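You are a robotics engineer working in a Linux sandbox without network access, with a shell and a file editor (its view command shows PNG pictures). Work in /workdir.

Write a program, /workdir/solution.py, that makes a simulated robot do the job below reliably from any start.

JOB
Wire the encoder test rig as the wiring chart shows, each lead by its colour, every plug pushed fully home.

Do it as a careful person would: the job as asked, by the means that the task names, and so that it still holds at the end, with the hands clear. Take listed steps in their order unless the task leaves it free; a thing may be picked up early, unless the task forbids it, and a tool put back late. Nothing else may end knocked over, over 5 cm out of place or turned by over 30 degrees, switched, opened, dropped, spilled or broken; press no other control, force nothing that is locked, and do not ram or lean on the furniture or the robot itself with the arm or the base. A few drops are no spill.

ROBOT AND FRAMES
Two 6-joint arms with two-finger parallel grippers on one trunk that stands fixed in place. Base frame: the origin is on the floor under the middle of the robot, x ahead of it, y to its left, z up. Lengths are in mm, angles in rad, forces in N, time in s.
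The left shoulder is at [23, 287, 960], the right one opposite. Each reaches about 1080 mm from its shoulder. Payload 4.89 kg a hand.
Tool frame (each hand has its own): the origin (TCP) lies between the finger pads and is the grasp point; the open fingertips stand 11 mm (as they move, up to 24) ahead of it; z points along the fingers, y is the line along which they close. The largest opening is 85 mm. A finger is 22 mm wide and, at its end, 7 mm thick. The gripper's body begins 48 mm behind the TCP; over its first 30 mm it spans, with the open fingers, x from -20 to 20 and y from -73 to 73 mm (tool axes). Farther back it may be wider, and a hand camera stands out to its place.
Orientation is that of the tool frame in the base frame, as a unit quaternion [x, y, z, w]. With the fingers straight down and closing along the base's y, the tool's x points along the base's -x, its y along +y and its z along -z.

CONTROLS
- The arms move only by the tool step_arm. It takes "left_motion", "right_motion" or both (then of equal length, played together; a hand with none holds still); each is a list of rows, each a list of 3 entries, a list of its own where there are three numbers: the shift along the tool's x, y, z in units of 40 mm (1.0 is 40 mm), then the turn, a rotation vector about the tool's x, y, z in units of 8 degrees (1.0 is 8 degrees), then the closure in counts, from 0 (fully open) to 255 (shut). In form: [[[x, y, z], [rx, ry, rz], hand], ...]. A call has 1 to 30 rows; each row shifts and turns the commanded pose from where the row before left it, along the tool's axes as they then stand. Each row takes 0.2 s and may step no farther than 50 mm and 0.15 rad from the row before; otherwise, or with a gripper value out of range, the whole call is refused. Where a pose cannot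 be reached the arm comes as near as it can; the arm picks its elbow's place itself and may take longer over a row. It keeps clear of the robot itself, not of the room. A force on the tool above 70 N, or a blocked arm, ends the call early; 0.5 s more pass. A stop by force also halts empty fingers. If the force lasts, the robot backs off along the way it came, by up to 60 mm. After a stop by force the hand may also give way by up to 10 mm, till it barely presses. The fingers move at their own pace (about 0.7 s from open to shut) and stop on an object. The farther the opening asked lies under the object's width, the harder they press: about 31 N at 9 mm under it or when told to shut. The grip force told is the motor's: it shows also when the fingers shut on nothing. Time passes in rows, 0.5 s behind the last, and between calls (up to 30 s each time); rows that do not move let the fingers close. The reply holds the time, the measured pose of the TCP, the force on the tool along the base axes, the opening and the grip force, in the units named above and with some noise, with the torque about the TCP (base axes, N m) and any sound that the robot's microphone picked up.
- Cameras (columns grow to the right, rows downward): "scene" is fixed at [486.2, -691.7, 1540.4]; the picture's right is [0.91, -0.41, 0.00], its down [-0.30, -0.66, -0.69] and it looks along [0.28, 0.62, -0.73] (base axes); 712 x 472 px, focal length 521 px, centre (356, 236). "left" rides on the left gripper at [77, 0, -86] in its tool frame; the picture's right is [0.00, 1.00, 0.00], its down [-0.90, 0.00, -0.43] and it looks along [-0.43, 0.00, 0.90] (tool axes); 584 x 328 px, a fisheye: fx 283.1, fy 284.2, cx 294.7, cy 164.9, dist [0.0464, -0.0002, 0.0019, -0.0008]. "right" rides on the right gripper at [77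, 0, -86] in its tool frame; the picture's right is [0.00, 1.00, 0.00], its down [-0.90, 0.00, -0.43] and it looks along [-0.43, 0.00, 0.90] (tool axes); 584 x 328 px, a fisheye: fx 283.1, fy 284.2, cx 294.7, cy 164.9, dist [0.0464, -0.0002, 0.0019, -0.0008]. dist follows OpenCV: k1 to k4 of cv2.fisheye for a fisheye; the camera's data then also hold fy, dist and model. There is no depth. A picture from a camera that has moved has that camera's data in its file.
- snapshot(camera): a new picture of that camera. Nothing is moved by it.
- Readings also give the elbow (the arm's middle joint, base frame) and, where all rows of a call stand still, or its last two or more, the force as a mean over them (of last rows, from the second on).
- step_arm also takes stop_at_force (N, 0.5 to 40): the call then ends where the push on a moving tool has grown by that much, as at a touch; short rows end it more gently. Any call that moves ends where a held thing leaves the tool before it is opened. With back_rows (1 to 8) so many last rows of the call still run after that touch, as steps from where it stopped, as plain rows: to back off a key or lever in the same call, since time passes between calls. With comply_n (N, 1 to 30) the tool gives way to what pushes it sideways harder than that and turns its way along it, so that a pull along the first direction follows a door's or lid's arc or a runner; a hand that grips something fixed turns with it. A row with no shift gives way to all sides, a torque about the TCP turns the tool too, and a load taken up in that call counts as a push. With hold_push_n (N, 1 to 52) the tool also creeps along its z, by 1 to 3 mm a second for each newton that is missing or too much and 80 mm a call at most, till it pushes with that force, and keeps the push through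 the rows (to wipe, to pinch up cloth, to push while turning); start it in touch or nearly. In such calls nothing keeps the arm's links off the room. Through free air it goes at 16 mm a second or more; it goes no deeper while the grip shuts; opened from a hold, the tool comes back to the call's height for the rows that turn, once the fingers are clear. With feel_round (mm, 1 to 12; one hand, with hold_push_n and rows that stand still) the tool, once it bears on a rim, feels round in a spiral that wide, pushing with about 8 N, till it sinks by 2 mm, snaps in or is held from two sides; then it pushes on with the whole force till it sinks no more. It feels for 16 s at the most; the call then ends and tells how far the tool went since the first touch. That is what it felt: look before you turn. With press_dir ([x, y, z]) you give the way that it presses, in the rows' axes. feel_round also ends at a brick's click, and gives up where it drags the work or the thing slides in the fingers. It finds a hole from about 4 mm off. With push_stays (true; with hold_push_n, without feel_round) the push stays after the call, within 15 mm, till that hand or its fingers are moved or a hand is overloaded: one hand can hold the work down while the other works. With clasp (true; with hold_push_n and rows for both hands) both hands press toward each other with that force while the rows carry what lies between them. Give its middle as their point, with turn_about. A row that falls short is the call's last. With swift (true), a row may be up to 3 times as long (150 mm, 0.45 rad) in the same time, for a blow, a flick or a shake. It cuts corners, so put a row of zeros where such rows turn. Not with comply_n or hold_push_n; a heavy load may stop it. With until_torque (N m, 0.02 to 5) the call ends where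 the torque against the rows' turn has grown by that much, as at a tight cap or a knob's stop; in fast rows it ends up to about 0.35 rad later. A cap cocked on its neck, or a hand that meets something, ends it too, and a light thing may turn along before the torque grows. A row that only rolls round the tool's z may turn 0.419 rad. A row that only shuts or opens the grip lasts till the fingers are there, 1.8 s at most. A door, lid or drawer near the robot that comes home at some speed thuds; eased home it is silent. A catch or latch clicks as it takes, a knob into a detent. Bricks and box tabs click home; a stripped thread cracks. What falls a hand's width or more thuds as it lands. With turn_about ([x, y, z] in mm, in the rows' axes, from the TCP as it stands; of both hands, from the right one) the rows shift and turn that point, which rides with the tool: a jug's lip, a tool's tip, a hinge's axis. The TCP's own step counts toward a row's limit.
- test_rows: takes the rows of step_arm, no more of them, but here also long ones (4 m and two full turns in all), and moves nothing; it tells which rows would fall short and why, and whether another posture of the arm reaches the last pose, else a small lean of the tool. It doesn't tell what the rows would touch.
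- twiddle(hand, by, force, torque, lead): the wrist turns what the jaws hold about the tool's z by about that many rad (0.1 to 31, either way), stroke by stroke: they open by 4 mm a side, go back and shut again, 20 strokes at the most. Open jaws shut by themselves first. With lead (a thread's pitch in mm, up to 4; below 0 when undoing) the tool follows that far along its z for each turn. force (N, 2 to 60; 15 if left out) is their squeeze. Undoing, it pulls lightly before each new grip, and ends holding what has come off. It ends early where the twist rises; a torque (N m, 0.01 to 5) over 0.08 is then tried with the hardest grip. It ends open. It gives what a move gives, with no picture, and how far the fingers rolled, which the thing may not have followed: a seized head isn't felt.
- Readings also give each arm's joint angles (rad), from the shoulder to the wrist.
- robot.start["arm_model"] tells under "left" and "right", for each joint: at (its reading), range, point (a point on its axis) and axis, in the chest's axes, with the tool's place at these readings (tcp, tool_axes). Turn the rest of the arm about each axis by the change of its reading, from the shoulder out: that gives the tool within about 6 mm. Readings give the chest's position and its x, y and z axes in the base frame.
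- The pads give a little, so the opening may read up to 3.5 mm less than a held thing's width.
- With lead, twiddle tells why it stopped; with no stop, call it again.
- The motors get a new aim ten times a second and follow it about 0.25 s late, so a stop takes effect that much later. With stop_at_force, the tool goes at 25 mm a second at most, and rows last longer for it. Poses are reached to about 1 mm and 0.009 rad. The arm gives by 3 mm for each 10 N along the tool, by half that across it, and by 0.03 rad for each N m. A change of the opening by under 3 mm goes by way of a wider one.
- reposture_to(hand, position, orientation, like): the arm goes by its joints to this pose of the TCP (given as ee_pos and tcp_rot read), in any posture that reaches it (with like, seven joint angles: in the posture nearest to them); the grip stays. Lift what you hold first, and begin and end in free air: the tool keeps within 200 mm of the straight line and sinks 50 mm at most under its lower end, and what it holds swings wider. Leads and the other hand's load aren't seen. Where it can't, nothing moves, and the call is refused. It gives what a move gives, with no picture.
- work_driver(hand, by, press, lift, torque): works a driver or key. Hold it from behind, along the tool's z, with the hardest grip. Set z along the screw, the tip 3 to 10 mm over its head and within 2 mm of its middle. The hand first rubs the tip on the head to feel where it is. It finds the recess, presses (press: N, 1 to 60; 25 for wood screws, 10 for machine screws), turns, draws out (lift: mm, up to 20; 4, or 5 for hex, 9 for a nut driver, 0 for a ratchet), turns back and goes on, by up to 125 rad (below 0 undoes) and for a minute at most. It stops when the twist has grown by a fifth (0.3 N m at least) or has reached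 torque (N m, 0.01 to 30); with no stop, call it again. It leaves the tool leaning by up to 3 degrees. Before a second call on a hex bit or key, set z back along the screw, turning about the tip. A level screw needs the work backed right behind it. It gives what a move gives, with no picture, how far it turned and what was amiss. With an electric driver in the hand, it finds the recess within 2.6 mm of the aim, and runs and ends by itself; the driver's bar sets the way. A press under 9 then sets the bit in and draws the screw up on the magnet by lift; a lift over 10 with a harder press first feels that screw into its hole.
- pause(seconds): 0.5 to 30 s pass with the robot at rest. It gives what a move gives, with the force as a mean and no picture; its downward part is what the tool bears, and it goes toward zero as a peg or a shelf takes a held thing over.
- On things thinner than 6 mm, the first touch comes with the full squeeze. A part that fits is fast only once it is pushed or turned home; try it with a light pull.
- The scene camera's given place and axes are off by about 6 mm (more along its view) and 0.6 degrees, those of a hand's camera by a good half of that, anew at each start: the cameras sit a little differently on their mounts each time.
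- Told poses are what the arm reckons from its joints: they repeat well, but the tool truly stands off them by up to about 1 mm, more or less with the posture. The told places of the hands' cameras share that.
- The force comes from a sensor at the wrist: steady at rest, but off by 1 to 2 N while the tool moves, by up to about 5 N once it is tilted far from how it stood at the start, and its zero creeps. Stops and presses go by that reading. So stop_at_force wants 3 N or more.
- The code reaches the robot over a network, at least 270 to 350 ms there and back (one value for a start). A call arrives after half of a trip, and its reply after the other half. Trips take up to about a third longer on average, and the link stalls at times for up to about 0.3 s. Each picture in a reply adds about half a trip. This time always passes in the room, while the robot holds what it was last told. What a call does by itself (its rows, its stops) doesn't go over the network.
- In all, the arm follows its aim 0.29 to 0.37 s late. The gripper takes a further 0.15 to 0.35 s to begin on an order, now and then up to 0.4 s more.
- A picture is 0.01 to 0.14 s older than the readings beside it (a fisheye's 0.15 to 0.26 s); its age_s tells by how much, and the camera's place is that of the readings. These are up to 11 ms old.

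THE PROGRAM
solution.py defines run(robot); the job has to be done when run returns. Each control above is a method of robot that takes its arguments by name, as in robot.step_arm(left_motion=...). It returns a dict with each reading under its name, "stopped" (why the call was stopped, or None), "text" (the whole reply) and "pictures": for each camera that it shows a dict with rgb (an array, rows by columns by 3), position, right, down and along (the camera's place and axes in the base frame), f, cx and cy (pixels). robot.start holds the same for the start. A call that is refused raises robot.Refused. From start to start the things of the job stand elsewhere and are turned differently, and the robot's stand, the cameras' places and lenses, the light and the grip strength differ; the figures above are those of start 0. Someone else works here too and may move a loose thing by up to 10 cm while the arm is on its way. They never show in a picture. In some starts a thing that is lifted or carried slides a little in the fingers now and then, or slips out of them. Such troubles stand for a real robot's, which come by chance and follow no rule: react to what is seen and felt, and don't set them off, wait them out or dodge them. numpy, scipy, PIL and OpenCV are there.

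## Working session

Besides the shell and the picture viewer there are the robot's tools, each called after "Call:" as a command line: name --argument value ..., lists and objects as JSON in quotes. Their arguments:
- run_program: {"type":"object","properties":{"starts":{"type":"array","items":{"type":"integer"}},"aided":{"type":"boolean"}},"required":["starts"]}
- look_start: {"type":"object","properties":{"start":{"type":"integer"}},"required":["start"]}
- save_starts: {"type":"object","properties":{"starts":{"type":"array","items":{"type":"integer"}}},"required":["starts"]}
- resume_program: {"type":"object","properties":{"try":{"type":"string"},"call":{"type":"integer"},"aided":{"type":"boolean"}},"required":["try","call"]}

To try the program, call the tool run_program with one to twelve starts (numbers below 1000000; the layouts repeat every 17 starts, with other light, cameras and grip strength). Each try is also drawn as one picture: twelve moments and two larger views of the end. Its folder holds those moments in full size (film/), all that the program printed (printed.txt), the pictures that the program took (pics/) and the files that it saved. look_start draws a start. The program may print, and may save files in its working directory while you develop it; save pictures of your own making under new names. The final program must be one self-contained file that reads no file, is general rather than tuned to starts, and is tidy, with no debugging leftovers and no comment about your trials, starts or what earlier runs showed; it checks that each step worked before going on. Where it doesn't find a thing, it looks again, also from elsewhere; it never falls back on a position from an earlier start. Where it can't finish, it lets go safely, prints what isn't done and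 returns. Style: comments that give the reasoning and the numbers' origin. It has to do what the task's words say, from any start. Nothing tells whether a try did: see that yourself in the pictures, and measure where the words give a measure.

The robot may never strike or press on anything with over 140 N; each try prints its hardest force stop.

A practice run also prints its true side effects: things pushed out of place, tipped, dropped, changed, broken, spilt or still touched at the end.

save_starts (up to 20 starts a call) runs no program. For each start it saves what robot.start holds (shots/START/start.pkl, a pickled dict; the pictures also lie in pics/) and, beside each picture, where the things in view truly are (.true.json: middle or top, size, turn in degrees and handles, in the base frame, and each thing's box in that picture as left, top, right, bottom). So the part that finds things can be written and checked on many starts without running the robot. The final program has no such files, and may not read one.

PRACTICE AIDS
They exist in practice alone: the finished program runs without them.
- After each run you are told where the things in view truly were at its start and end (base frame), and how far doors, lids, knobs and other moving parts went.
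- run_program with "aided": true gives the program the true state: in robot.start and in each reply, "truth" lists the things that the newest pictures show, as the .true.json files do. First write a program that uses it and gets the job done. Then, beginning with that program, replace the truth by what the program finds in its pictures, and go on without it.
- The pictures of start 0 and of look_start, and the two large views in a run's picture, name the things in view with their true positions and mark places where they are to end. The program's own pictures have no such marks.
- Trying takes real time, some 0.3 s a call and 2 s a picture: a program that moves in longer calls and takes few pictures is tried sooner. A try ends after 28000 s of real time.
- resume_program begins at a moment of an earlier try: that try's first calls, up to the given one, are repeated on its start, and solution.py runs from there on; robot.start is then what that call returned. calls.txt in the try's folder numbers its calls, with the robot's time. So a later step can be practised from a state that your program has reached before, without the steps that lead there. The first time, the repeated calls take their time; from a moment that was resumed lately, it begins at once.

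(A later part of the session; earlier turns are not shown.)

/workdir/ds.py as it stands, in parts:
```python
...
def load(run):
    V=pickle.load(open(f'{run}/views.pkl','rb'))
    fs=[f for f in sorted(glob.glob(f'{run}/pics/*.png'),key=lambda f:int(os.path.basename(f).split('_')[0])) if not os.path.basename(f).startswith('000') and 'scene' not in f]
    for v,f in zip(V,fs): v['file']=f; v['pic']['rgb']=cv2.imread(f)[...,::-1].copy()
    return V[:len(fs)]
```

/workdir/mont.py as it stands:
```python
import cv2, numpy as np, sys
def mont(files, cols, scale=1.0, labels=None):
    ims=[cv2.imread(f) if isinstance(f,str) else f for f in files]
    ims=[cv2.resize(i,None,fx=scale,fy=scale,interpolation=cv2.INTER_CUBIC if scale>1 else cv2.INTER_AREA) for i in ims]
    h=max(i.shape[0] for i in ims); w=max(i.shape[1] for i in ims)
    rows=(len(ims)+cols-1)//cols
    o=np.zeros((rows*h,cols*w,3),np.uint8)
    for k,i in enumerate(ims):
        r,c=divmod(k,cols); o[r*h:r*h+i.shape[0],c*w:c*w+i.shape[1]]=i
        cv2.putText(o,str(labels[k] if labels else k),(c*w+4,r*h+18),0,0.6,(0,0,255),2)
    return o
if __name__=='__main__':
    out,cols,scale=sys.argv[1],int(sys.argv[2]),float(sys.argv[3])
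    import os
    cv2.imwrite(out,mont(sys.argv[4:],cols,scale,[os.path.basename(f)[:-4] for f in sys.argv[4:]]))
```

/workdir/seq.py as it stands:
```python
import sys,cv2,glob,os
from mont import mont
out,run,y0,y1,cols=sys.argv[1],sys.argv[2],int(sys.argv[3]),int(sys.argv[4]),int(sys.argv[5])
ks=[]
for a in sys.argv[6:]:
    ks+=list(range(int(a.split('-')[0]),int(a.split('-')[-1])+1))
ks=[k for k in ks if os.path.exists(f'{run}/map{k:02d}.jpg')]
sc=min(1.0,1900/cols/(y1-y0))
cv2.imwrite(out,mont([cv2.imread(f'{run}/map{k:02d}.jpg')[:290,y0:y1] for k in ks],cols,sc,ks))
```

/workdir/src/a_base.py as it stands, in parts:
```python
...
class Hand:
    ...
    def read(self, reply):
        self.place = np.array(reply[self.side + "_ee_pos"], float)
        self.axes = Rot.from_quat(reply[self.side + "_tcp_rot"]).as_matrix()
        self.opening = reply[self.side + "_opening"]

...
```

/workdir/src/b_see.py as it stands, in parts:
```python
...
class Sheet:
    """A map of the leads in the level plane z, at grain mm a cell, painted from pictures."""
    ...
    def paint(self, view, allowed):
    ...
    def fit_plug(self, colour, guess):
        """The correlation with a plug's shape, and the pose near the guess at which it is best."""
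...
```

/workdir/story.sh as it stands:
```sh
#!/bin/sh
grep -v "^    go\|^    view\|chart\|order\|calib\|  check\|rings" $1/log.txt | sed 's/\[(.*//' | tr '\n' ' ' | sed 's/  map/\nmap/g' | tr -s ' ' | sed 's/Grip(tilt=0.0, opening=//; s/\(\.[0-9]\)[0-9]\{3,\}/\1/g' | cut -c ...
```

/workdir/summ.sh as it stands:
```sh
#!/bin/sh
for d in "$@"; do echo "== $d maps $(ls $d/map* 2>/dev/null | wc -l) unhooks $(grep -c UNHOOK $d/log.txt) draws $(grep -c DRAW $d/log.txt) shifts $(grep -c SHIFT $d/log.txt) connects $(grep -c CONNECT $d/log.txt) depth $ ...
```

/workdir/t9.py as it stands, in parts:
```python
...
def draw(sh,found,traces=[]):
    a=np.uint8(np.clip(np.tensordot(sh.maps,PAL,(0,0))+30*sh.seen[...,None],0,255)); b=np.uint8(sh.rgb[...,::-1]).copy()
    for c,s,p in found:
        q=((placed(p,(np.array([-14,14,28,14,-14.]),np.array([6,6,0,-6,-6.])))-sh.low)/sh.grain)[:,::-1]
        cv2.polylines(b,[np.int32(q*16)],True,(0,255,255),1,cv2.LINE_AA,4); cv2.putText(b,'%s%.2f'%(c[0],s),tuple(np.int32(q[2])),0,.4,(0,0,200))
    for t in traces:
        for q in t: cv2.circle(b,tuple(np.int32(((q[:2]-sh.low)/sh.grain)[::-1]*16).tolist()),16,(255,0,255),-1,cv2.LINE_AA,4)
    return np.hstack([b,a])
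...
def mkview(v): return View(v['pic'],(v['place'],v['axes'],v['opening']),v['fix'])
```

Call:
run_program --starts '[8507,8508,8510,8512,8513,8533,8519,8517]'

```text
start 8507: the program ran to its end; ended at 1207 s after 589 calls; force stops 0; side effects: none; picture: runs/019_start8507/film.png
truly, at the start (base frame, mm): yellow test lead middle [730.0, 355.0, 742.0]; yellow test plug middle [829.0, 398.0, 746.0], turned -89.0 degrees; yellow test plug middle [830.0, 314.0, 746.0], turned -89.0 degrees; red test lead middle [720.0, 175.0, 742.0]; red test plug middle [790.0, 256.0, 746.0], turned -64.0 degrees; red test plug middle [827.0, 180.0, 746.0], turned -64.0 degrees; green test lead middle [726.0, 56.0, 743.0]; green test plug middle [813.0, 118.0, 746.0], turned -77.0 degrees; green test plug middle [831.0, 36.0, 746.0], turned -78.0 degrees; black test lead middle [740.0, 20.0, 742.0]; black test plug middle [830.0, 78.0, 746.0], turned -80.0 degrees; black test plug middle [845.0, -5.0, 746.0], turned -80.0 degrees; white test lead middle [722.0, -197.0, 742.0]; white test plug middle [819.0, -152.0, 746.0], turned -88.0 degrees; white test plug middle [822.0, -236.0, 746.0], turned -88.0 degrees; blue test lead middle [760.0, -338.0, 742.0]
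truly, at the end (base frame, mm): yellow test lead middle [790.0, 159.0, 759.0]; yellow test plug middle [878.0, 254.0, 772.0], turned -91.0 degrees; yellow test plug middle [878.0, 61.0, 772.0], turned -91.0 degrees; red test lead middle [783.0, 248.0, 755.0]; red test plug middle [878.0, 304.0, 772.0], turned -90.0 degrees; red test plug middle [878.0, 190.0, 772.0], turned -91.0 degrees; green test lead middle [788.0, -101.0, 757.0]; green test plug middle [878.0, -11.0, 772.0], turned -89.0 degrees; green test plug middle [878.0, -178.0, 772.0], turned -89.0 degrees; black test lead middle [781.0, 73.0, 756.0]; black test plug middle [878.0, 118.0, 772.0], turned -91.0 degrees; black test plug middle [878.0, 25.0, 772.0], turned -91.0 degrees; white test lead middle [787.0, -166.0, 755.0]; white test plug middle [878.0, -83.0, 772.0], turned -89.0 degrees; white test plug middle [878.0, -250.0, 772.0], turned -91.0 degrees; blue test lead middle [789.0, -135.0, 759.0]
All twelve plugs are home.

start 8508: the program ran to its end; ended at 929 s after 431 calls; force stops 0; side effects: none; picture: runs/019_start8508/film.png
truly, at the start (base frame, mm): yellow test lead middle [661.0, 174.0, 742.0]; yellow test plug middle [762.0, 210.0, 746.0], turned -93.0 degrees; yellow test plug middle [757.0, 126.0, 746.0], turned -93.0 degrees; red test lead middle [597.0, 59.0, 743.0]; red test plug middle [701.0, 83.0, 746.0], turned -100.0 degrees; red test plug middle [687.0, 0.0, 747.0], turned -101.0 degrees; green test lead middle [681.0, 19.0, 742.0]; green test plug middle [787.0, 37.0, 746.0], turned -103.0 degrees; green test plug middle [768.0, -44.0, 746.0], turned -103.0 degrees; black test lead middle [685.0, -153.0, 742.0]; black test plug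 middle [777.0, -98.0, 746.0], turned -82.0 degrees; black test plug middle [789.0, -181.0, 746.0], turned -82.0 degrees; white test lead middle [663.0, -271.0, 742.0]; white test plug middle [768.0, -253.0, 746.0], turned -103.0 degrees; white test plug middle [749.0, -335.0, 746.0], turned -103.0 degrees; blue test lead middle [625.0, -397.0, 742.0]
truly, at the end (base frame, mm): yellow test lead middle [740.0, 59.0, 760.0]; yellow test plug middle [828.0, 154.0, 772.0], turned -91.0 degrees; yellow test plug middle [828.0, -39.0, 772.0], turned -90.0 degrees; red test lead middle [733.0, 148.0, 755.0]; red test plug middle [828.0, 205.0, 772.0], turned -91.0 degrees; red test plug middle [828.0, 91.0, 772.0], turned -91.0 degrees; green test lead middle [738.0, -194.0, 756.0]; green test plug middle [828.0, -110.0, 772.0], turned -91.0 degrees; green test plug middle [829.0, -278.0, 772.0], turned -90.0 degrees; black test lead middle [732.0, -26.0, 755.0]; black test plug middle [828.0, 19.0, 772.0], turned -91.0 degrees; black test plug middle [828.0, -75.0, 772.0], turned -90.0 degrees; white test lead middle [738.0, -266.0, 755.0]; white test plug middle [828.0, -183.0, 772.0], turned -90.0 degrees; white test plug middle [829.0, -350.0, 772.0], turned -89.0 degrees; blue test lead middle [737.0, -230.0, 758.0]
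All twelve plugs are home.

start 8510: the program ran to its end; ended at 959 s after 469 calls; force stops 0; side effects: none; picture: runs/019_start8510/film.png
truly, at the start (base frame, mm): yellow test lead middle [628.0, 342.0, 742.0]; yellow test plug middle [714.0, 407.0, 746.0], turned -76.0 degrees; yellow test plug middle [735.0, 325.0, 746.0], turned -76.0 degrees; red test lead middle [626.0, 104.0, 742.0]; red test plug middle [711.0, 169.0, 746.0], turned -76.0 degrees; red test plug middle [732.0, 87.0, 746.0], turned -76.0 degrees; green test lead middle [643.0, -31.0, 742.0]; green test plug middle [728.0, 36.0, 746.0], turned -76.0 degrees; green test plug middle [749.0, -45.0, 746.0], turned -76.0 degrees; black test lead middle [677.0, -40.0, 744.0]; black test plug middle [782.0, -4.0, 746.0], turned -97.0 degrees; black test plug middle [769.0, -88.0, 746.0], turned -88.0 degrees; white test lead middle [674.0, -187.0, 742.0]; white test plug middle [773.0, -145.0, 746.0], turned -90.0 degrees; white test plug middle [772.0, -229.0, 746.0], turned -90.0 degrees; blue test lead middle [667.0, -391.0, 742.0]
truly, at the end (base frame, mm): yellow test lead middle [741.0, 159.0, 759.0]; yellow test plug middle [828.0, 254.0, 772.0], turned -90.0 degrees; yellow test plug middle [828.0, 61.0, 772.0], turned -89.0 degrees; red test lead middle [733.0, 248.0, 756.0]; red test plug middle [828.0, 304.0, 772.0], turned -90.0 degrees; red test plug middle [828.0, 191.0, 772.0], turned -91.0 degrees; green test lead middle [738.0, -94.0, 756.0]; green test plug middle [828.0, -10.0, 772.0], turned -91.0 degrees; green test plug middle [828.0, -177.0, 772.0], turned -91.0 degrees; black test lead middle [731.0, 72.0, 755.0]; black test plug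 middle [828.0, 118.0, 772.0], turned -89.0 degrees; black test plug middle [828.0, 25.0, 772.0], turned -89.0 degrees; white test lead middle [738.0, -166.0, 756.0]; white test plug middle [828.0, -83.0, 772.0], turned -89.0 degrees; white test plug middle [829.0, -249.0, 772.0], turned -91.0 degrees; blue test lead middle [737.0, -130.0, 758.0]
All twelve plugs are home.

start 8512: the program ran to its end; ended at 967 s after 457 calls; force stops 0; side effects: none; picture: runs/019_start8512/film.png
truly, at the start (base frame, mm): yellow test lead middle [625.0, 385.0, 742.0]; yellow test plug middle [725.0, 424.0, 746.0], turned -92.0 degrees; yellow test plug middle [722.0, 340.0, 746.0], turned -92.0 degrees; red test lead middle [588.0, 233.0, 742.0]; red test plug middle [681.0, 287.0, 746.0], turned -83.0 degrees; red test plug middle [691.0, 204.0, 746.0], turned -83.0 degrees; green test lead middle [616.0, 118.0, 744.0]; green test plug middle [707.0, 166.0, 746.0], turned -86.0 degrees; green test plug middle [722.0, 94.0, 746.0], turned -85.0 degrees; black test lead middle [668.0, 105.0, 742.0]; black test plug middle [774.0, 123.0, 746.0], turned -105.0 degrees; black test plug middle [753.0, 41.0, 746.0], turned -98.0 degrees; white test lead middle [559.0, -26.0, 741.0]; white test plug middle [660.0, 9.0, 746.0], turned -94.0 degrees; white test plug middle [655.0, -74.0, 746.0], turned -94.0 degrees; blue test lead middle [641.0, -311.0, 742.0]
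truly, at the end (base frame, mm): yellow test lead middle [760.0, 222.0, 797.0]; yellow test plug middle [828.0, 304.0, 772.0], turned -91.0 degrees; yellow test plug middle [828.0, 111.0, 772.0], turned -89.0 degrees; red test lead middle [733.0, 304.0, 756.0]; red test plug middle [828.0, 354.0, 772.0], turned -91.0 degrees; red test plug middle [828.0, 240.0, 772.0], turned -90.0 degrees; green test lead middle [738.0, -45.0, 755.0]; green test plug middle [828.0, 39.0, 772.0], turned -90.0 degrees; green test plug middle [828.0, -128.0, 772.0], turned -91.0 degrees; black test lead middle [731.0, 122.0, 756.0]; black test plug middle [828.0, 168.0, 772.0], turned -90.0 degrees; black test plug middle [828.0, 75.0, 772.0], turned -90.0 degrees; white test lead middle [738.0, -118.0, 756.0]; white test plug middle [828.0, -33.0, 772.0], turned -89.0 degrees; white test plug middle [828.0, -200.0, 772.0], turned -90.0 degrees; blue test lead middle [737.0, -81.0, 758.0]
All twelve plugs are home.

start 8513: the program ran to its end; ended at 1062 s after 498 calls; force stops 0; side effects: none; picture: runs/019_start8513/film.png
truly, at the start (base frame, mm): yellow test lead middle [559.0, 207.0, 741.0]; yellow test plug middle [664.0, 230.0, 746.0], turned -100.0 degrees; yellow test plug middle [648.0, 148.0, 746.0], turned -100.0 degrees; red test lead middle [662.0, 43.0, 742.0]; red test plug middle [728.0, 126.0, 746.0], turned -62.0 degrees; red test plug middle [769.0, 53.0, 746.0], turned -61.0 degrees; green test lead middle [661.0, -61.0, 742.0]; green test plug middle [769.0, -39.0, 746.0], turned -101.0 degrees; green test plug middle [748.0, -121.0, 746.0], turned -104.0 degrees; black test lead middle [687.0, -238.0, 743.0]; black test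 plug middle [765.0, -164.0, 746.0], turned -69.0 degrees; black test plug middle [793.0, -243.0, 746.0], turned -70.0 degrees; white test lead middle [636.0, -286.0, 742.0]; white test plug middle [713.0, -212.0, 746.0], turned -68.0 degrees; white test plug middle [743.0, -290.0, 746.0], turned -69.0 degrees; blue test lead middle [685.0, -431.0, 742.0]
truly, at the end (base frame, mm): yellow test lead middle [740.0, 9.0, 760.0]; yellow test plug middle [828.0, 105.0, 772.0], turned -91.0 degrees; yellow test plug middle [828.0, -88.0, 772.0], turned -91.0 degrees; red test lead middle [733.0, 98.0, 755.0]; red test plug middle [828.0, 155.0, 772.0], turned -91.0 degrees; red test plug middle [828.0, 41.0, 772.0], turned -91.0 degrees; green test lead middle [741.0, -234.0, 759.0]; green test plug middle [828.0, -160.0, 772.0], turned -91.0 degrees; green test plug middle [829.0, -328.0, 772.0], turned -90.0 degrees; black test lead middle [732.0, -77.0, 756.0]; black test plug middle [829.0, -32.0, 772.0], turned -90.0 degrees; black test plug middle [828.0, -124.0, 772.0], turned -91.0 degrees; white test lead middle [738.0, -316.0, 756.0]; white test plug middle [829.0, -233.0, 772.0], turned -90.0 degrees; white test plug middle [829.0, -400.0, 772.0], turned -90.0 degrees; blue test lead middle [737.0, -279.0, 757.0]
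All twelve plugs are home.

start 8533: the program ran to its end; ended at 1400 s after 645 calls; force stops 0; side effects: none; picture: runs/019_start8533/film.png
truly, at the start (base frame, mm): yellow test lead middle [659.0, 442.0, 742.0]; yellow test plug middle [766.0, 433.0, 746.0], turned -118.0 degrees; yellow test plug middle [727.0, 359.0, 746.0], turned -118.0 degrees; red test lead middle [563.0, 156.0, 742.0]; red test plug middle [651.0, 218.0, 746.0], turned -78.0 degrees; red test plug middle [667.0, 139.0, 746.0], turned -75.0 degrees; green test lead middle [550.0, 104.0, 744.0]; green test plug middle [653.0, 86.0, 746.0], turned -122.0 degrees; green test plug middle [616.0, 18.0, 746.0], turned -125.0 degrees; black test lead middle [637.0, 48.0, 744.0]; black test plug middle [736.0, 102.0, 746.0], turned -117.0 degrees; black test plug middle [696.0, 29.0, 746.0], turned -118.0 degrees; white test lead middle [636.0, -93.0, 742.0]; white test plug middle [739.0, -64.0, 746.0], turned -97.0 degrees; white test plug middle [728.0, -147.0, 746.0], turned -97.0 degrees; blue test lead middle [581.0, -302.0, 742.0]
truly, at the end (base frame, mm): yellow test lead middle [691.0, 208.0, 757.0]; yellow test plug middle [778.0, 304.0, 772.0], turned -90.0 degrees; yellow test plug middle [778.0, 111.0, 772.0], turned -90.0 degrees; red test lead middle [685.0, 287.0, 756.0]; red test plug middle [778.0, 354.0, 772.0], turned -91.0 degrees; red test plug middle [778.0, 240.0, 772.0], turned -89.0 degrees; green test lead middle [687.0, -45.0, 756.0]; green test plug middle [778.0, 39.0, 772.0], turned -90.0 degrees; green test plug middle [778.0, -128.0, 772.0], turned -91.0 degrees; black test lead middle [531.0, -25.0, 745.0]; black test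 plug middle [655.0, -51.0, 746.0], turned -142.0 degrees; black test plug middle [515.0, 44.0, 746.0], turned -42.0 degrees; white test lead middle [687.0, -117.0, 756.0]; white test plug middle [778.0, -33.0, 772.0], turned -89.0 degrees; white test plug middle [778.0, -200.0, 772.0], turned -90.0 degrees; blue test lead middle [686.0, -81.0, 760.0]
Not done: black in 0V, black in V-.

start 8519: the program ran to its end; ended at 1016 s after 485 calls; force stops 0; side effects: none; picture: runs/019_start8519/film.png
truly, at the start (base frame, mm): yellow test lead middle [589.0, 245.0, 742.0]; yellow test plug middle [662.0, 324.0, 746.0], turned -66.0 degrees; yellow test plug middle [697.0, 247.0, 746.0], turned -66.0 degrees; red test lead middle [628.0, 53.0, 742.0]; red test plug middle [706.0, 117.0, 746.0], turned -82.0 degrees; red test plug middle [740.0, 36.0, 746.0], turned -77.0 degrees; green test lead middle [615.0, 41.0, 743.0]; green test plug middle [715.0, 83.0, 746.0], turned -86.0 degrees; green test plug middle [713.0, -1.0, 746.0], turned -91.0 degrees; black test lead middle [632.0, -52.0, 742.0]; black test plug middle [739.0, -47.0, 746.0], turned -110.0 degrees; black test plug middle [710.0, -126.0, 746.0], turned -110.0 degrees; white test lead middle [616.0, -269.0, 742.0]; white test plug middle [691.0, -192.0, 746.0], turned -67.0 degrees; white test plug middle [724.0, -270.0, 746.0], turned -67.0 degrees; blue test lead middle [570.0, -318.0, 744.0]
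truly, at the end (base frame, mm): yellow test lead middle [690.0, 109.0, 759.0]; yellow test plug middle [778.0, 204.0, 772.0], turned -90.0 degrees; yellow test plug middle [778.0, 11.0, 772.0], turned -91.0 degrees; red test lead middle [683.0, 198.0, 756.0]; red test plug middle [778.0, 254.0, 772.0], turned -90.0 degrees; red test plug middle [778.0, 140.0, 772.0], turned -90.0 degrees; green test lead middle [687.0, -145.0, 757.0]; green test plug middle [778.0, -61.0, 772.0], turned -89.0 degrees; green test plug middle [778.0, -228.0, 772.0], turned -91.0 degrees; black test lead middle [682.0, 23.0, 755.0]; black test plug middle [778.0, 68.0, 772.0], turned -90.0 degrees; black test plug middle [778.0, -25.0, 772.0], turned -91.0 degrees; white test lead middle [687.0, -216.0, 755.0]; white test plug middle [778.0, -133.0, 772.0], turned -90.0 degrees; white test plug middle [778.0, -300.0, 772.0], turned -91.0 degrees; blue test lead middle [687.0, -180.0, 756.0]
All twelve plugs are home.

start 8517: the program ran to its end; ended at 889 s after 423 calls; force stops 0; side effects: none; picture: runs/019_start8517/film.png
truly, at the start (base frame, mm): yellow test lead middle [660.0, 254.0, 742.0]; yellow test plug middle [767.0, 256.0, 746.0], turned -112.0 degrees; yellow test plug middle [736.0, 178.0, 746.0], turned -112.0 degrees; red test lead middle [684.0, 86.0, 742.0]; red test plug middle [781.0, 131.0, 746.0], turned -85.0 degrees; red test plug middle [784.0, 47.0, 746.0], turned -91.0 degrees; green test lead middle [686.0, 75.0, 744.0]; green test plug middle [791.0, 91.0, 746.0], turned -102.0 degrees; green test plug middle [776.0, 19.0, 746.0], turned -102.0 degrees; black test lead middle [663.0, -69.0, 742.0]; black test plug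 middle [766.0, -38.0, 746.0], turned -96.0 degrees; black test plug middle [757.0, -121.0, 746.0], turned -96.0 degrees; white test lead middle [690.0, -191.0, 742.0]; white test plug middle [797.0, -193.0, 746.0], turned -114.0 degrees; white test plug middle [763.0, -269.0, 746.0], turned -114.0 degrees; blue test lead middle [638.0, -371.0, 742.0]
truly, at the end (base frame, mm): yellow test lead middle [791.0, 107.0, 758.0]; yellow test plug middle [878.0, 204.0, 772.0], turned -91.0 degrees; yellow test plug middle [878.0, 11.0, 772.0], turned -90.0 degrees; red test lead middle [783.0, 198.0, 756.0]; red test plug middle [878.0, 254.0, 772.0], turned -91.0 degrees; red test plug middle [878.0, 140.0, 772.0], turned -90.0 degrees; green test lead middle [787.0, -145.0, 756.0]; green test plug middle [878.0, -61.0, 772.0], turned -89.0 degrees; green test plug middle [878.0, -228.0, 772.0], turned -89.0 degrees; black test lead middle [781.0, 19.0, 756.0]; black test plug middle [878.0, 68.0, 772.0], turned -90.0 degrees; black test plug middle [878.0, -25.0, 772.0], turned -91.0 degrees; white test lead middle [787.0, -216.0, 755.0]; white test plug middle [878.0, -133.0, 772.0], turned -89.0 degrees; white test plug middle [878.0, -300.0, 772.0], turned -91.0 degrees; blue test lead middle [787.0, -181.0, 758.0]
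All twelve plugs are home.
```

```bash
cd /workdir && ./summ.sh runs/019* 2>&1 | cut -c1-420; grep -c FAULT runs/019*/log.txt; ./story.sh runs/019_start8533 170 | sed -n 2,75p
```

```text
== runs/019_start8507 maps 37 unhooks 0 draws 6 shifts 7 connects 17 depth 12 calib 2 press r-0.9 r-0.8 r-0.9 r-0.8 r-0.8 r-0.7 l0.4 l0.1 l-0.0 l-0.3 l-0.1 l-0.2 
 FAILED True 0.0; FAILED True 0.0; FAILED True 0.0; FAILED True 0.0; BADGRIP 11.3; FAILED True 0.0;
== runs/019_start8508 maps 25 unhooks 0 draws 2 shifts 3 connects 13 depth 12 calib 2 press r-1.2 r-1.2 r-1.9 r-1.1 r-0.8 r-1.1 r-0.9 r-1.8 l0.1 l-0.0 l0.1 l-0.3 
 FAILED True 0.0; depth [12.4 0.44 0.41] False; CAUGHT True [-0.2 0.1 -0.2]; depth [13.49 0.96 -2.44] False; CAUGHT True [-0.1 0.1 -0.1];
== runs/019_start8510 maps 28 unhooks 0 draws 2 shifts 3 connects 15 depth 15 calib 2 press r-0.7 r-0.8 r-0.9 r-1.1 r-0.8 r-1.0 l-0.3 l-0.1 l-0.4 l-0.4 l-0.7 l-0.5 
 depth [ 2.74 -0.33 -0.97] False; depth [ 2.54 -0.23 2.13] False; depth [2.64 0.37 4.93] False; FAILED True 0.0; FAILED True 0.0; FAILED True 0.0;
== runs/019_start8512 maps 26 unhooks 1 draws 2 shifts 5 connects 12 depth 14 calib 2 press r-1.1 r-0.9 r-1.1 r-1.0 l-0.2 l-0.8 l-0.6 l-0.5 l-0.6 l-1.9 l-0.5 l-0.8 
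 depth [5.02 0.59 0.18] False; CAUGHT False [-0.1 3.2 -0.3]; depth [ 4.93 -0.06 -0.32] False; CAUGHT False [-0.1 3.2 -0.4]; depth [11.4 0.2 0.85] False; CAUGHT True [-0.2 0.2 -0.2]; REGRIP depth2 [14.7 -0.3 0.65] 12.5 True; near 0.81 [-0.94 0.35 0.12] ['green'];
== runs/019_start8513 maps 31 unhooks 0 draws 3 shifts 5 connects 15 depth 12 calib 2 press r-0.2 r-0.1 r-0.1 r-0.3 r0.1 r-0.1 r0.0 r0.1 r-0.2 l-0.6 l-0.6 l-0.8 
 FAILED True 0.0; FAILED True 0.0; FAILED True 0.0;
== runs/019_start8517 maps 23 unhooks 0 draws 2 shifts 2 connects 13 depth 15 calib 2 press r-0.7 r-0.6 r-0.6 r-0.6 r-0.5 r-0.5 r-0.4 l-1.3 l-1.0 l-1.5 l-1.2 l-1.4 
 FAILED True 0.0; depth [-4.57 0.32 0.25] False; depth [-3.97 0.52 1.65] False; depth [-4.37 0.22 4.75] False; depth [ 5.63 0.52 -2.05] False; CAUGHT True [-0.2 0.4 -0.2];
== runs/019_start8519 maps 31 unhooks 0 draws 2 shifts 4 connects 14 depth 17 calib 2 press l-1.7 l-1.7 l-1.9 l-2.0 l-1.6 r-0.1 r0.2 r-0.4 r-0.4 r-0.4 r-0.4 r-0.8 
 FAILED True 0.0; depth [1.75 0.34 0.07] False; depth [1.45 0.04 3.27] False; depth [ 1.65 -0.16 4.27] False; depth [1.28 0.42 0.48] False; depth [7.15 0.25 0.45] False; CAUGHT False [-0.8 2. -0.3]; depth [17.65 0.15 1.15] False; CAUGHT True [0. 0. 0.]; FAILED True 0.0;
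== runs/019_start8533 maps 54 unhooks 2 draws 5 shifts 13 connects 19 depth 11 calib 2 press l-2.0 l-1.8 l-1.6 l-1.8 l-1.4 l-1.2 r-0.3 r-0.1 r-0.5 r-1.1 
NUDGE black; depth [-0.18 -0.86 0.12] False; BADGRIP 11.2;SEARCH black 1;SEARCH black 2;NUDGE black; FAILED True 0.0; FAILED True 0.0;NUDGE black; FAILED True 0.0;NUDGE black;NUDGE black;NUDGE black;NUDGE black; near 0.66 [ 1.07 -0.65 -0.01] []; near 0.76 [-0.26 -2.99 0.12] ['red']; near 0.62 [ 0.86 0.49 -0.01] []; near 0.88 [ 1.08 -0.39 -0.01] ['green']; near 0.62 [ 0.82 -0.36 0. ] []; near 0.65 [ 0.37 -0.11 -0.01] 
runs/019_start8507/log.txt:7
runs/019_start8508/log.txt:3
runs/019_start8510/log.txt:4
runs/019_start8512/log.txt:6
runs/019_start8513/log.txt:4
runs/019_start8517/log.txt:6
runs/019_start8519/log.txt:8
runs/019_start8533/log.txt:6
map 0 CONNECT white COM right [ 726.02 -146.34 -0.12] near 0.93 [ 0.75 0.47 -0. ] [] touch 0.1 depth [15.78 0.28 -0.59] True 
map 1 CONNECT white GND right [737.64 -64.38 0.27] near 0.92 [ 0.73 0.19 -0.01] [] touch 0.1 depth [15.54 -0.39 -0.53] True 
map 2 UNHOOK green [649.31 89.34 -0.56] from red pivot 158 (np.float64(8.9), array([652.23, 176.33, 0.04])) near 0.92 [ 1.02 -1.83 -0.01] [] touch 0.16 
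map 3 SHIFT green [619.39 51.49 -0.39] to [579.17 -84.73 -0.66] wish 200.0 -84.7 11.0, width=4.0) cost 1.0 near 0.87 [0. 0. 0.] [] touch 0.36 
map 4 DRAW black [738.2 -24.6 -1.69] k 29 by 154.0 15.4 154.0 near 0.73 [ 0. 0. -0.12] [] touch 0.16 
map 5 SHIFT red [663.81 139.16 0.27] to [564.17 159.16 -0.15] wish 200.0 139.1 17.5, width=12.0) cost 8.6 near 0.93 [ 0.47 -0.6 -0.02] [] touch 0.06 
map 6 NUDGE black SHIFT black [616.77 43.18 -1.09] to [624.17 -26.82 -0.19] wish 172.4 -26.8 17.5, width=12.0) cost 0.7 near 0.87 [ 0.31 -0.02 -0.01] [] touch 0.06 
map 7 CONNECT green A left [616.83 151.13 0.34] near 0.92 [ 0.76 0.21 -0.01] [] touch 0.3 FAULT aim [ 0.9 -0.22 -3.28] depth [-0.18 -0.86 0.12] False depth [13.62 -0.06 3
map 8 DRAW black [632.58 -26.07 -1.56] k 29 by 48.4 19.3 48.4 near 0.8 [-0.62 0.78 -0.06] [] touch 0.26 
map 9 UNHOOK red [668.77 183.65 0.71] from green pivot 171 (np.float64(19.0), array([716.83, 10.79, -0.49])) near 0.93 [ 1.05 -0.75 -0.03] [] touch 0.16 
map 10 CONNECT green CH1 right [563.25 -65.72 -1.24] near 0.92 [ 1.14 -1.02 0. ] [] touch 0.2 depth [15.42 -0.27 -0.13] True 
map 11 SHIFT black [558.43 50.77 -0.56] to [639.17 100.77 0.37] wish 205.0 100.7 11.0, width=4.0) cost 5.5 near 0.81 [0.48 0.88 0.12] [] touch 3.36 BADGRIP 11.2 
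map 12 PART black from red SHIFT red [717.95 9.88 -0.53] to [594.17 -70.12 -0.7 ] wish 110.0 -70.1 11.0, width=4.0) cost 8.5 near 0.92 [-0.02 -0.5 0.18] [] touch 0.36 
map 13 SEARCH black 1 
map 14 SEARCH black 2 
map 15 
map 16 NUDGE black SHIFT red [620.49 201.57 1.15] to [624.17 271.57 0.7 ] wish 168.6 271.5 17.5, width=12.0) cost 0.3 near 0.93 [0.79 0.84 0. ] [] touch 0.16 
map 17 SHIFT black [512.23 43.55 -2.27] to [639.17 43.55 0.23] wish 200.0 43.5 17.5, width=12.0) cost 5.8 near 0.66 [ 1.07 -0.65 -0.01] [] 
map 18 SHIFT black [512.39 43.46 -2.25] to [639.17 43.46 0.23] wish 200.0 43.4 11.0, width=4.0) cost 5.8 near 0.76 [-0.26 -2.99 0.12] ['red'] 
map 19 SHIFT yellow [723.7 360.21 -0.47] to [654.17 179.77 -0.64] wish 200.0 179.7 17.5, width=12.0) cost 6.5 near 0.93 [ 0.55 -0.24 -0.02] [] touch -0.04 
map 20 CONNECT yellow OUT left [745.4 415.48 0.55] near 0.93 [ 8.83 4.36 -0.02] [] touch -0.1 FAULT drop FAILED True 0.0 
map 21 CONNECT yellow OUT left [750.41 296.69 -0.37] near 0.93 [ 0.34 -0.14 -0.01] [] touch 0.0 FAULT drop FAILED True 0.0 
map 22 DRAW yellow [747.69 300.8 -0.34] k 29 by 106.5 53.2 88.1 near 0.92 [0. 0. 0.06] [] touch 0.26 
map 23 DRAW yellow [654.1 335.76 -0.43] k 25 by 36.2 18.1 36.2 near 0.86 [-0.37 1.45 0.12] [] touch 0.16 
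map 24 DRAW yellow [617.91 352.96 -0.43] k 17 by 29.7 -14.8 29.7 near 0.94 [0.82 1.26 0. ] [] touch 0.06 
map 25 CONNECT red +5V left [601.26 -43.75 -1.45] near 0.93 [ 0.43 -1.29 -0. ] [] touch 0.1 depth [16.85 0.09 -0.36] True 
map 26 
map 27 CONNECT red IN left [551.32 291.73 1.59] near 0.93 [ 0.24 1.01 -0.02] [] touch -0.2 depth [16.9 0.04 -0.7 ] True 
map 28 
map 29 CONNECT black 0V left [511.82 41.54 -2.35] near 0.62 [ 0.86 0.49 -0.01] [] 
map 30 NUDGE black SHIFT black [652.68 -47.65 -0.9 ] to [ 579.17 -117.65 -0.4 ] wish 136.4 -117.6 17.5, width=12.0) cost 7.3 near 0.88 [ 1.08 -0.39 -0.01] ['green'] 
map 31 CONNECT black 0V left [511.98 42.17 -2.37] near 0.62 [ 0.82 -0.36 0. ] [] 
map 32 
map 33 SHIFT blue [ 673.57 -251.45 0.07] to [579.17 -67.73 0.67] wish 200.0 -37.7 17.5, width=12.0) cost 9.1 near 0.93 [0.64 0.44 0.01] [] touch 0.36 
map 34 CONNECT blue CH2 right [ 670.07 -319.64 -0.62] near 0.93 [ 1.28 -0.08 0.01] [] touch 0.1 depth [15.34 -0.21 -0.33] True 
map 35 CONNECT blue B right [580.83 -65.67 1.38] near 0.93 [ 0.41 1.38 -0.01] [] touch 0.3 depth [14.93 -0.08 -0.35] True 
map 36 
map 37 SHIFT yellow [674.47 275.93 0.62] to [594.17 179.77 -0.44] wish 200.0 179.7 17.5, width=12.0) cost 0.5 near 0.93 [ 0.54 0.2 -0.01] [] touch 0.26 
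map 38 CONNECT yellow OUT left [603.75 354.59 0.63] near 0.93 [ 0.78 0.04 -0.01] [] touch 0.2 FAULT aim [-2.61 0.4 -0. ] depth [17.8 -0.4 -0.45] True 
map 39 CONNECT yellow V+ left [601.1 176.68 -1.29] near 0.93 [ 0.42 -0.7 0.01] [] touch 0.1 FAULT drop FAILED True 0.0 
map 40 SHIFT yellow [750.8 114.96 -0.76] to [684.17 112.27 -0.48] wish 110.0 112.2 11.0, width=4.0) cost 0.5 near 0.94 [0.34 0.36 0. ] [] touch 0.06 
map 41 CONNECT yellow V+ left [680.3 107.87 -0.97] near 0.93 [ 0.73 -0.58 -0. ] [] touch 0.0 FAULT aim [-1.54 0.31 2.7 ] depth [17.27 0.1 -2.56] True 
map 42 
map 43 CONNECT black 0V left [512.52 42.26 -2.36] near 0.65 [ 0.37 -0.11 -0.01] [] 
map 44 NUDGE black 
map 45 CONNECT black 0V left [511.82 41.98 -2.35] near 0.63 [1.4 0.28 0. ] [] 
map 46 NUDGE black 
map 47 CONNECT black 0V left [512.56 42.57 -2.32] near 0.66 [ 0.66 -0.03 -0.05] [] 
map 48 NUDGE black 
map 49 CONNECT black 0V left [511.82 41.78 -2.36] near 0.66 [ 0.91 0.67 -0.02] [] 
map 50 NUDGE black 
map 51 press IN left proud -2.02 z -0.5 8.8 press OUT left proud -1.81 z -0.35 8.0 press +5V left proud -1.65 z -0.55 8.4 press V+ left proud -1.84 z -1.15 10.1 press A l
map 52 
map 53 
```

View /workdir/runs/019_start8512/film.png

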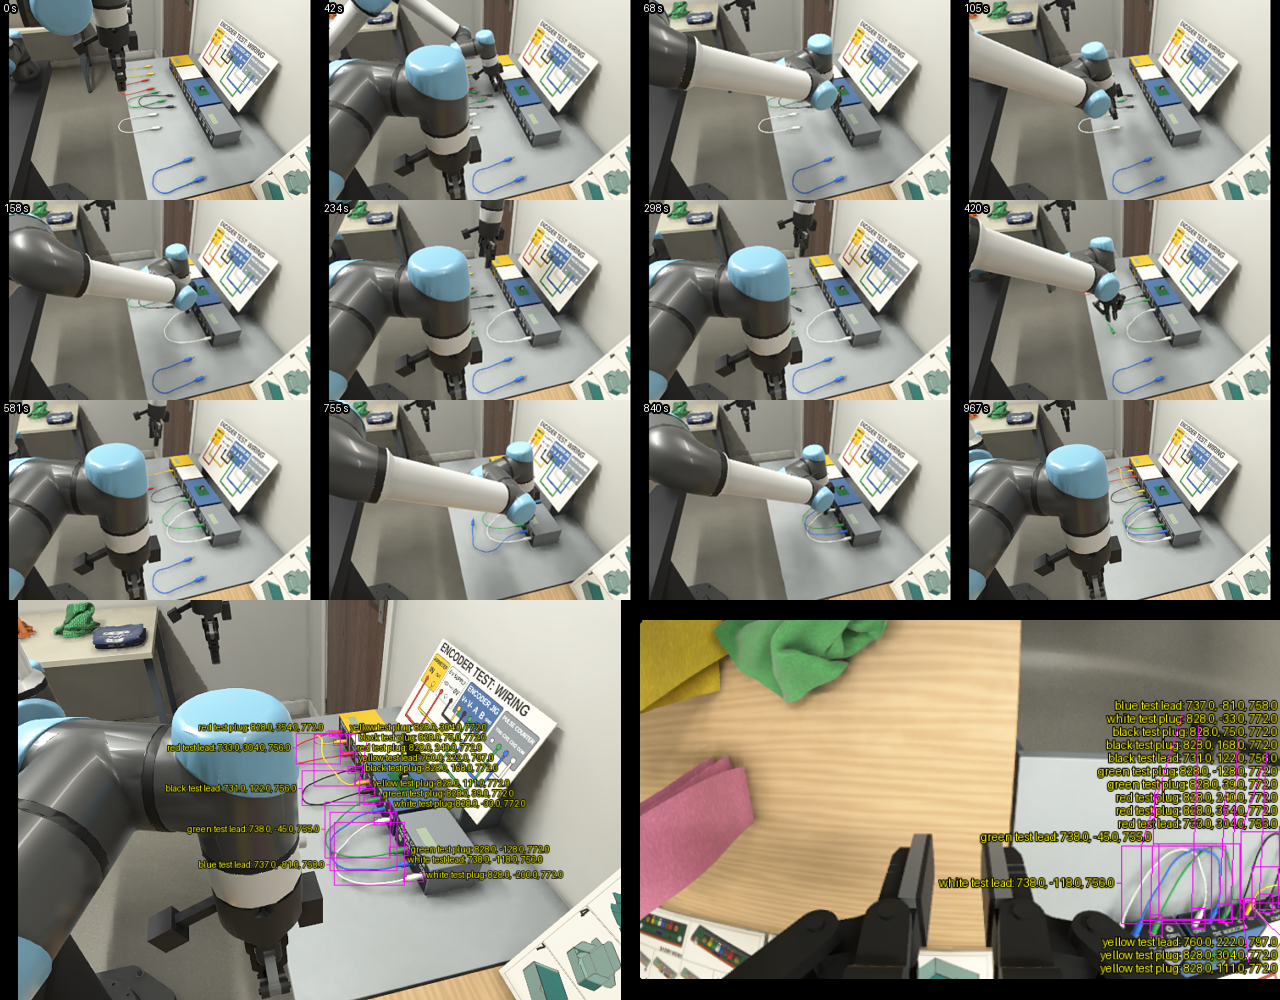

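```bash
cd /workdir && python3 seq.py v/a.png runs/019_start8533 300 780 4 2-17 && grep -n "view .* near black" runs/019_start8533/log.txt | tail -4; ls runs/019_start8533/pics | tail -5; cat t9.py | head -30; cat ds.py
```

```text
743:    view 111 near black real 2875
757:    view 114 near black real 2901
771:    view 117 near black real 2923
785:    view 120 near black real 2946
628_left.png
631_left.json
631_left.png
633_left.json
633_left.png
import ds,glob,numpy as np,pickle,time,sys
from mont import mont
def dbg(*a): pass
exec(open('src/a_base.py').read()); exec(open('src/b_see.py').read())
np.set_printoptions(suppress=True,precision=2,linewidth=200)
PAL=np.float32([[0,0,255],[0,220,255],[0,255,0],[255,120,0],[255,0,255],[255,255,255]])
def draw(sh,found,traces=[]):
    a=np.uint8(np.clip(np.tensordot(sh.maps,PAL,(0,0))+30*sh.seen[...,None],0,255)); b=np.uint8(sh.rgb[...,::-1]).copy()
    for c,s,p in found:
        q=((placed(p,(np.array([-14,14,28,14,-14.]),np.array([6,6,0,-6,-6.])))-sh.low)/sh.grain)[:,::-1]
        cv2.polylines(b,[np.int32(q*16)],True,(0,255,255),1,cv2.LINE_AA,4); cv2.putText(b,'%s%.2f'%(c[0],s),tuple(np.int32(q[2])),0,.4,(0,0,200))
    for t in traces:
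        for q in t: cv2.circle(b,tuple(np.int32(((q[:2]-sh.low)/sh.grain)[::-1]*16).tolist()),16,(255,0,255),-1,cv2.LINE_AA,4)
    return np.hstack([b,a])
def tp(v):
    out=[]
    for t in v['truth'] or []:
        if 'plug' in t['name']:
            yaw=wrap(np.radians(t['yaw']+90)); out.append((t['name'].split()[0],np.r_[t['centre'][:2]-3*heading(yaw)[:2],yaw],t['centre'][2]))
    return out
def mkview(v): return View(v['pic'],(v['place'],v['axes'],v['opening']),v['fix'])
import pickle,glob,cv2,numpy as np,os
def load(run):
    V=pickle.load(open(f'{run}/views.pkl','rb'))
    fs=[f for f in sorted(glob.glob(f'{run}/pics/*.png'),key=lambda f:int(os.path.basename(f).split('_')[0])) if not os.path.basename(f).startswith('000') and 'scene' not in f]
    for v,f in zip(V,fs): v['file']=f; v['pic']['rgb']=cv2.imread(f)[...,::-1].copy()
    return V[:len(fs)]
```

View /workdir/v/a.png

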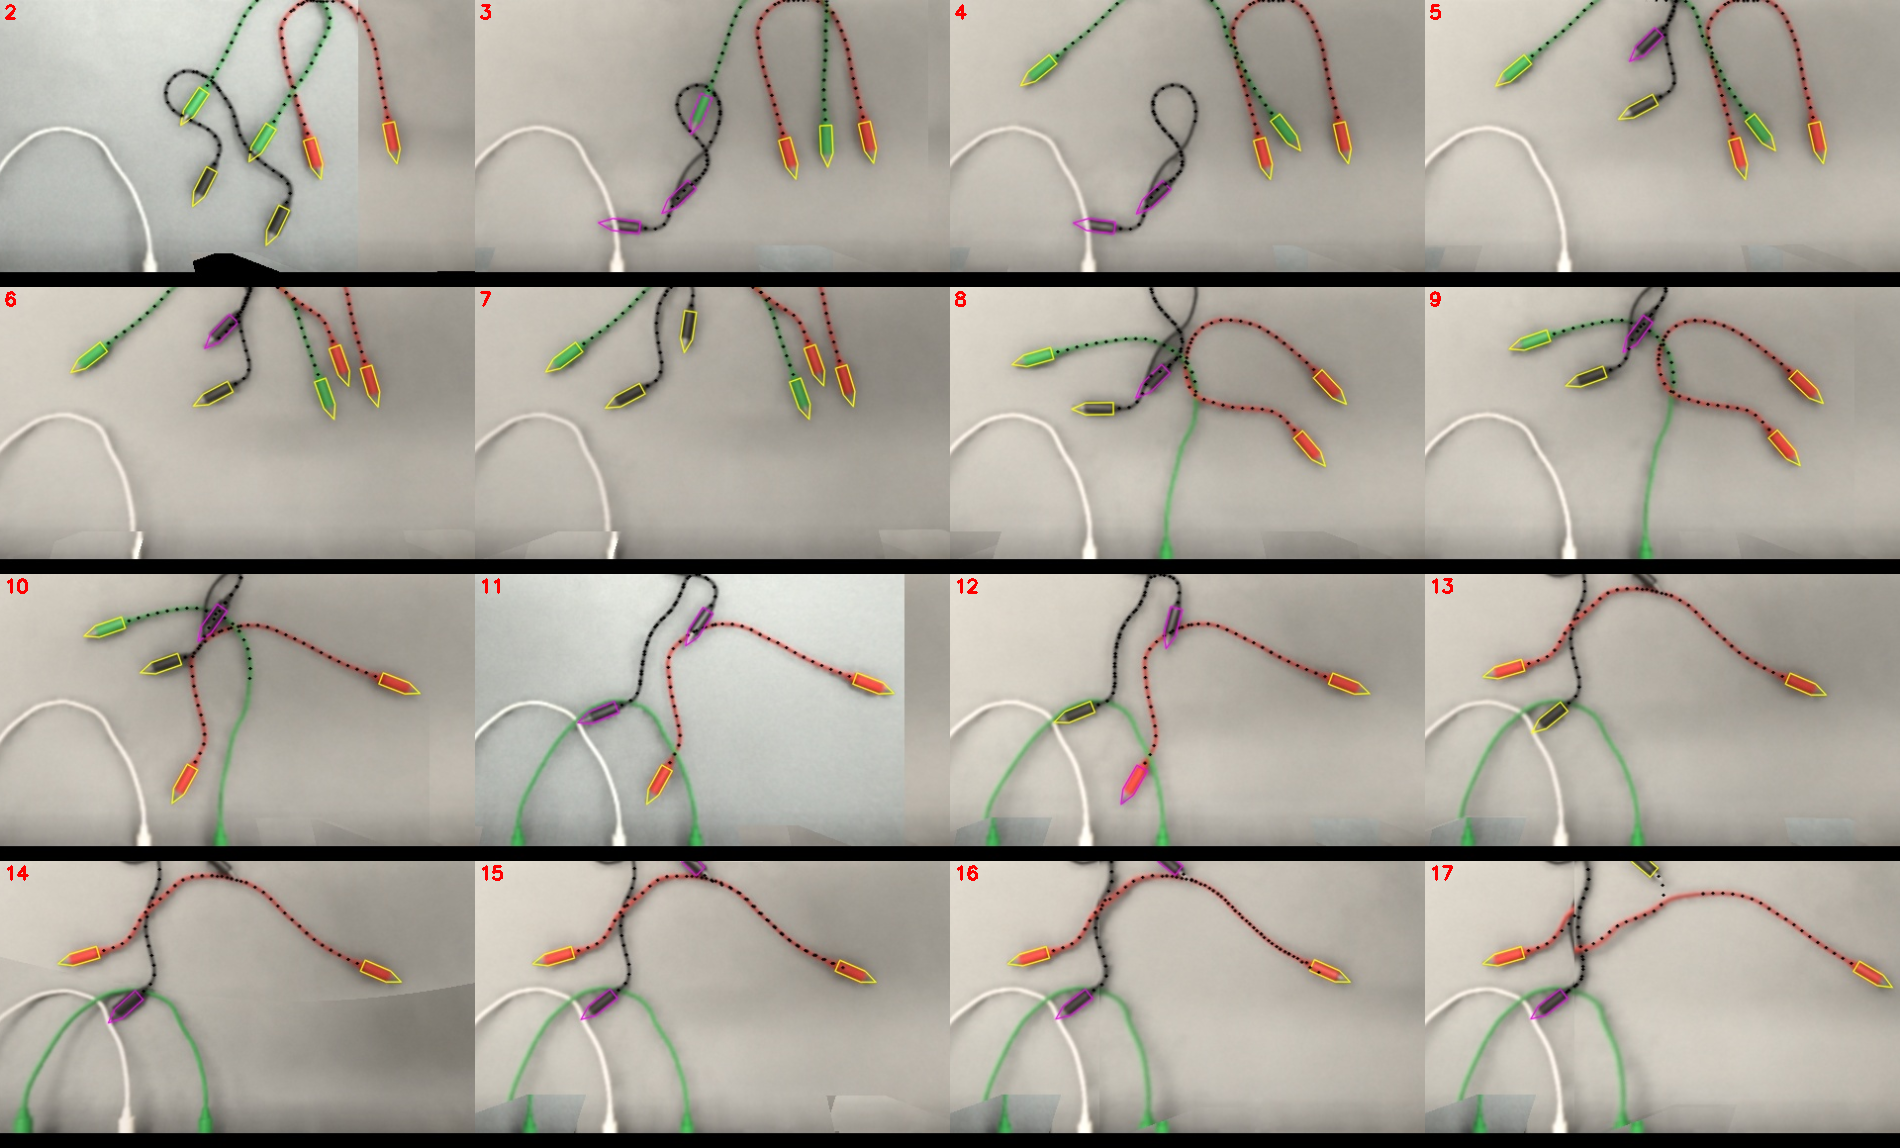

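```bash
cd /workdir && cat > t24.py <<'EOF'
exec(open('t9.py').read())
V=ds.load('runs/019_start8533'); ims=[]
for i in (111,114,120):
    v=V[i]; view=mkview(v); pose=np.array([512.,42.,-2.35]); edge=v['sockets'][:,0].mean()-283
    for margin in (4,):
        sh=Sheet(pose[:2]-60,pose[:2]+60,v['table']+6,0.5); sh.paint(view,sh.points[...,0]>edge+margin)
        F=[('black',*sh.fit_plug('black',pose+[0,0,f])) for f in (0,np.pi)]
        print(i,margin,F); ims.append(draw(sh,F))
cv2.imwrite('v/a.png',np.vstack([mont(ims,3,1.0)[:, :1440], np.pad(np.hstack([V[111]['pic']['rgb'][...,::-1],V[110]['pic']['rgb'][...,::-1]]),((0,0),(0,272),(0,0)))]))
EOF
python3 t24.py
```

```text
111 4 [('black', np.float64(0.6472969209204282), array([512.98,  41.86,  -2.35])), ('black', np.float64(0.6897324215668477), array([513.69,  43.32,   0.79]))]
114 4 [('black', np.float64(0.6176622370307744), array([513.68,  42.49,  -2.35])), ('black', np.float64(0.6826787769929884), array([513.69,  43.03,   0.79]))]
120 4 [('black', np.float64(0.6472645142351106), array([513.05,  42.48,  -2.36])), ('black', np.float64(0.69421910800034), array([513.7 ,  43.84,   0.79]))]
```

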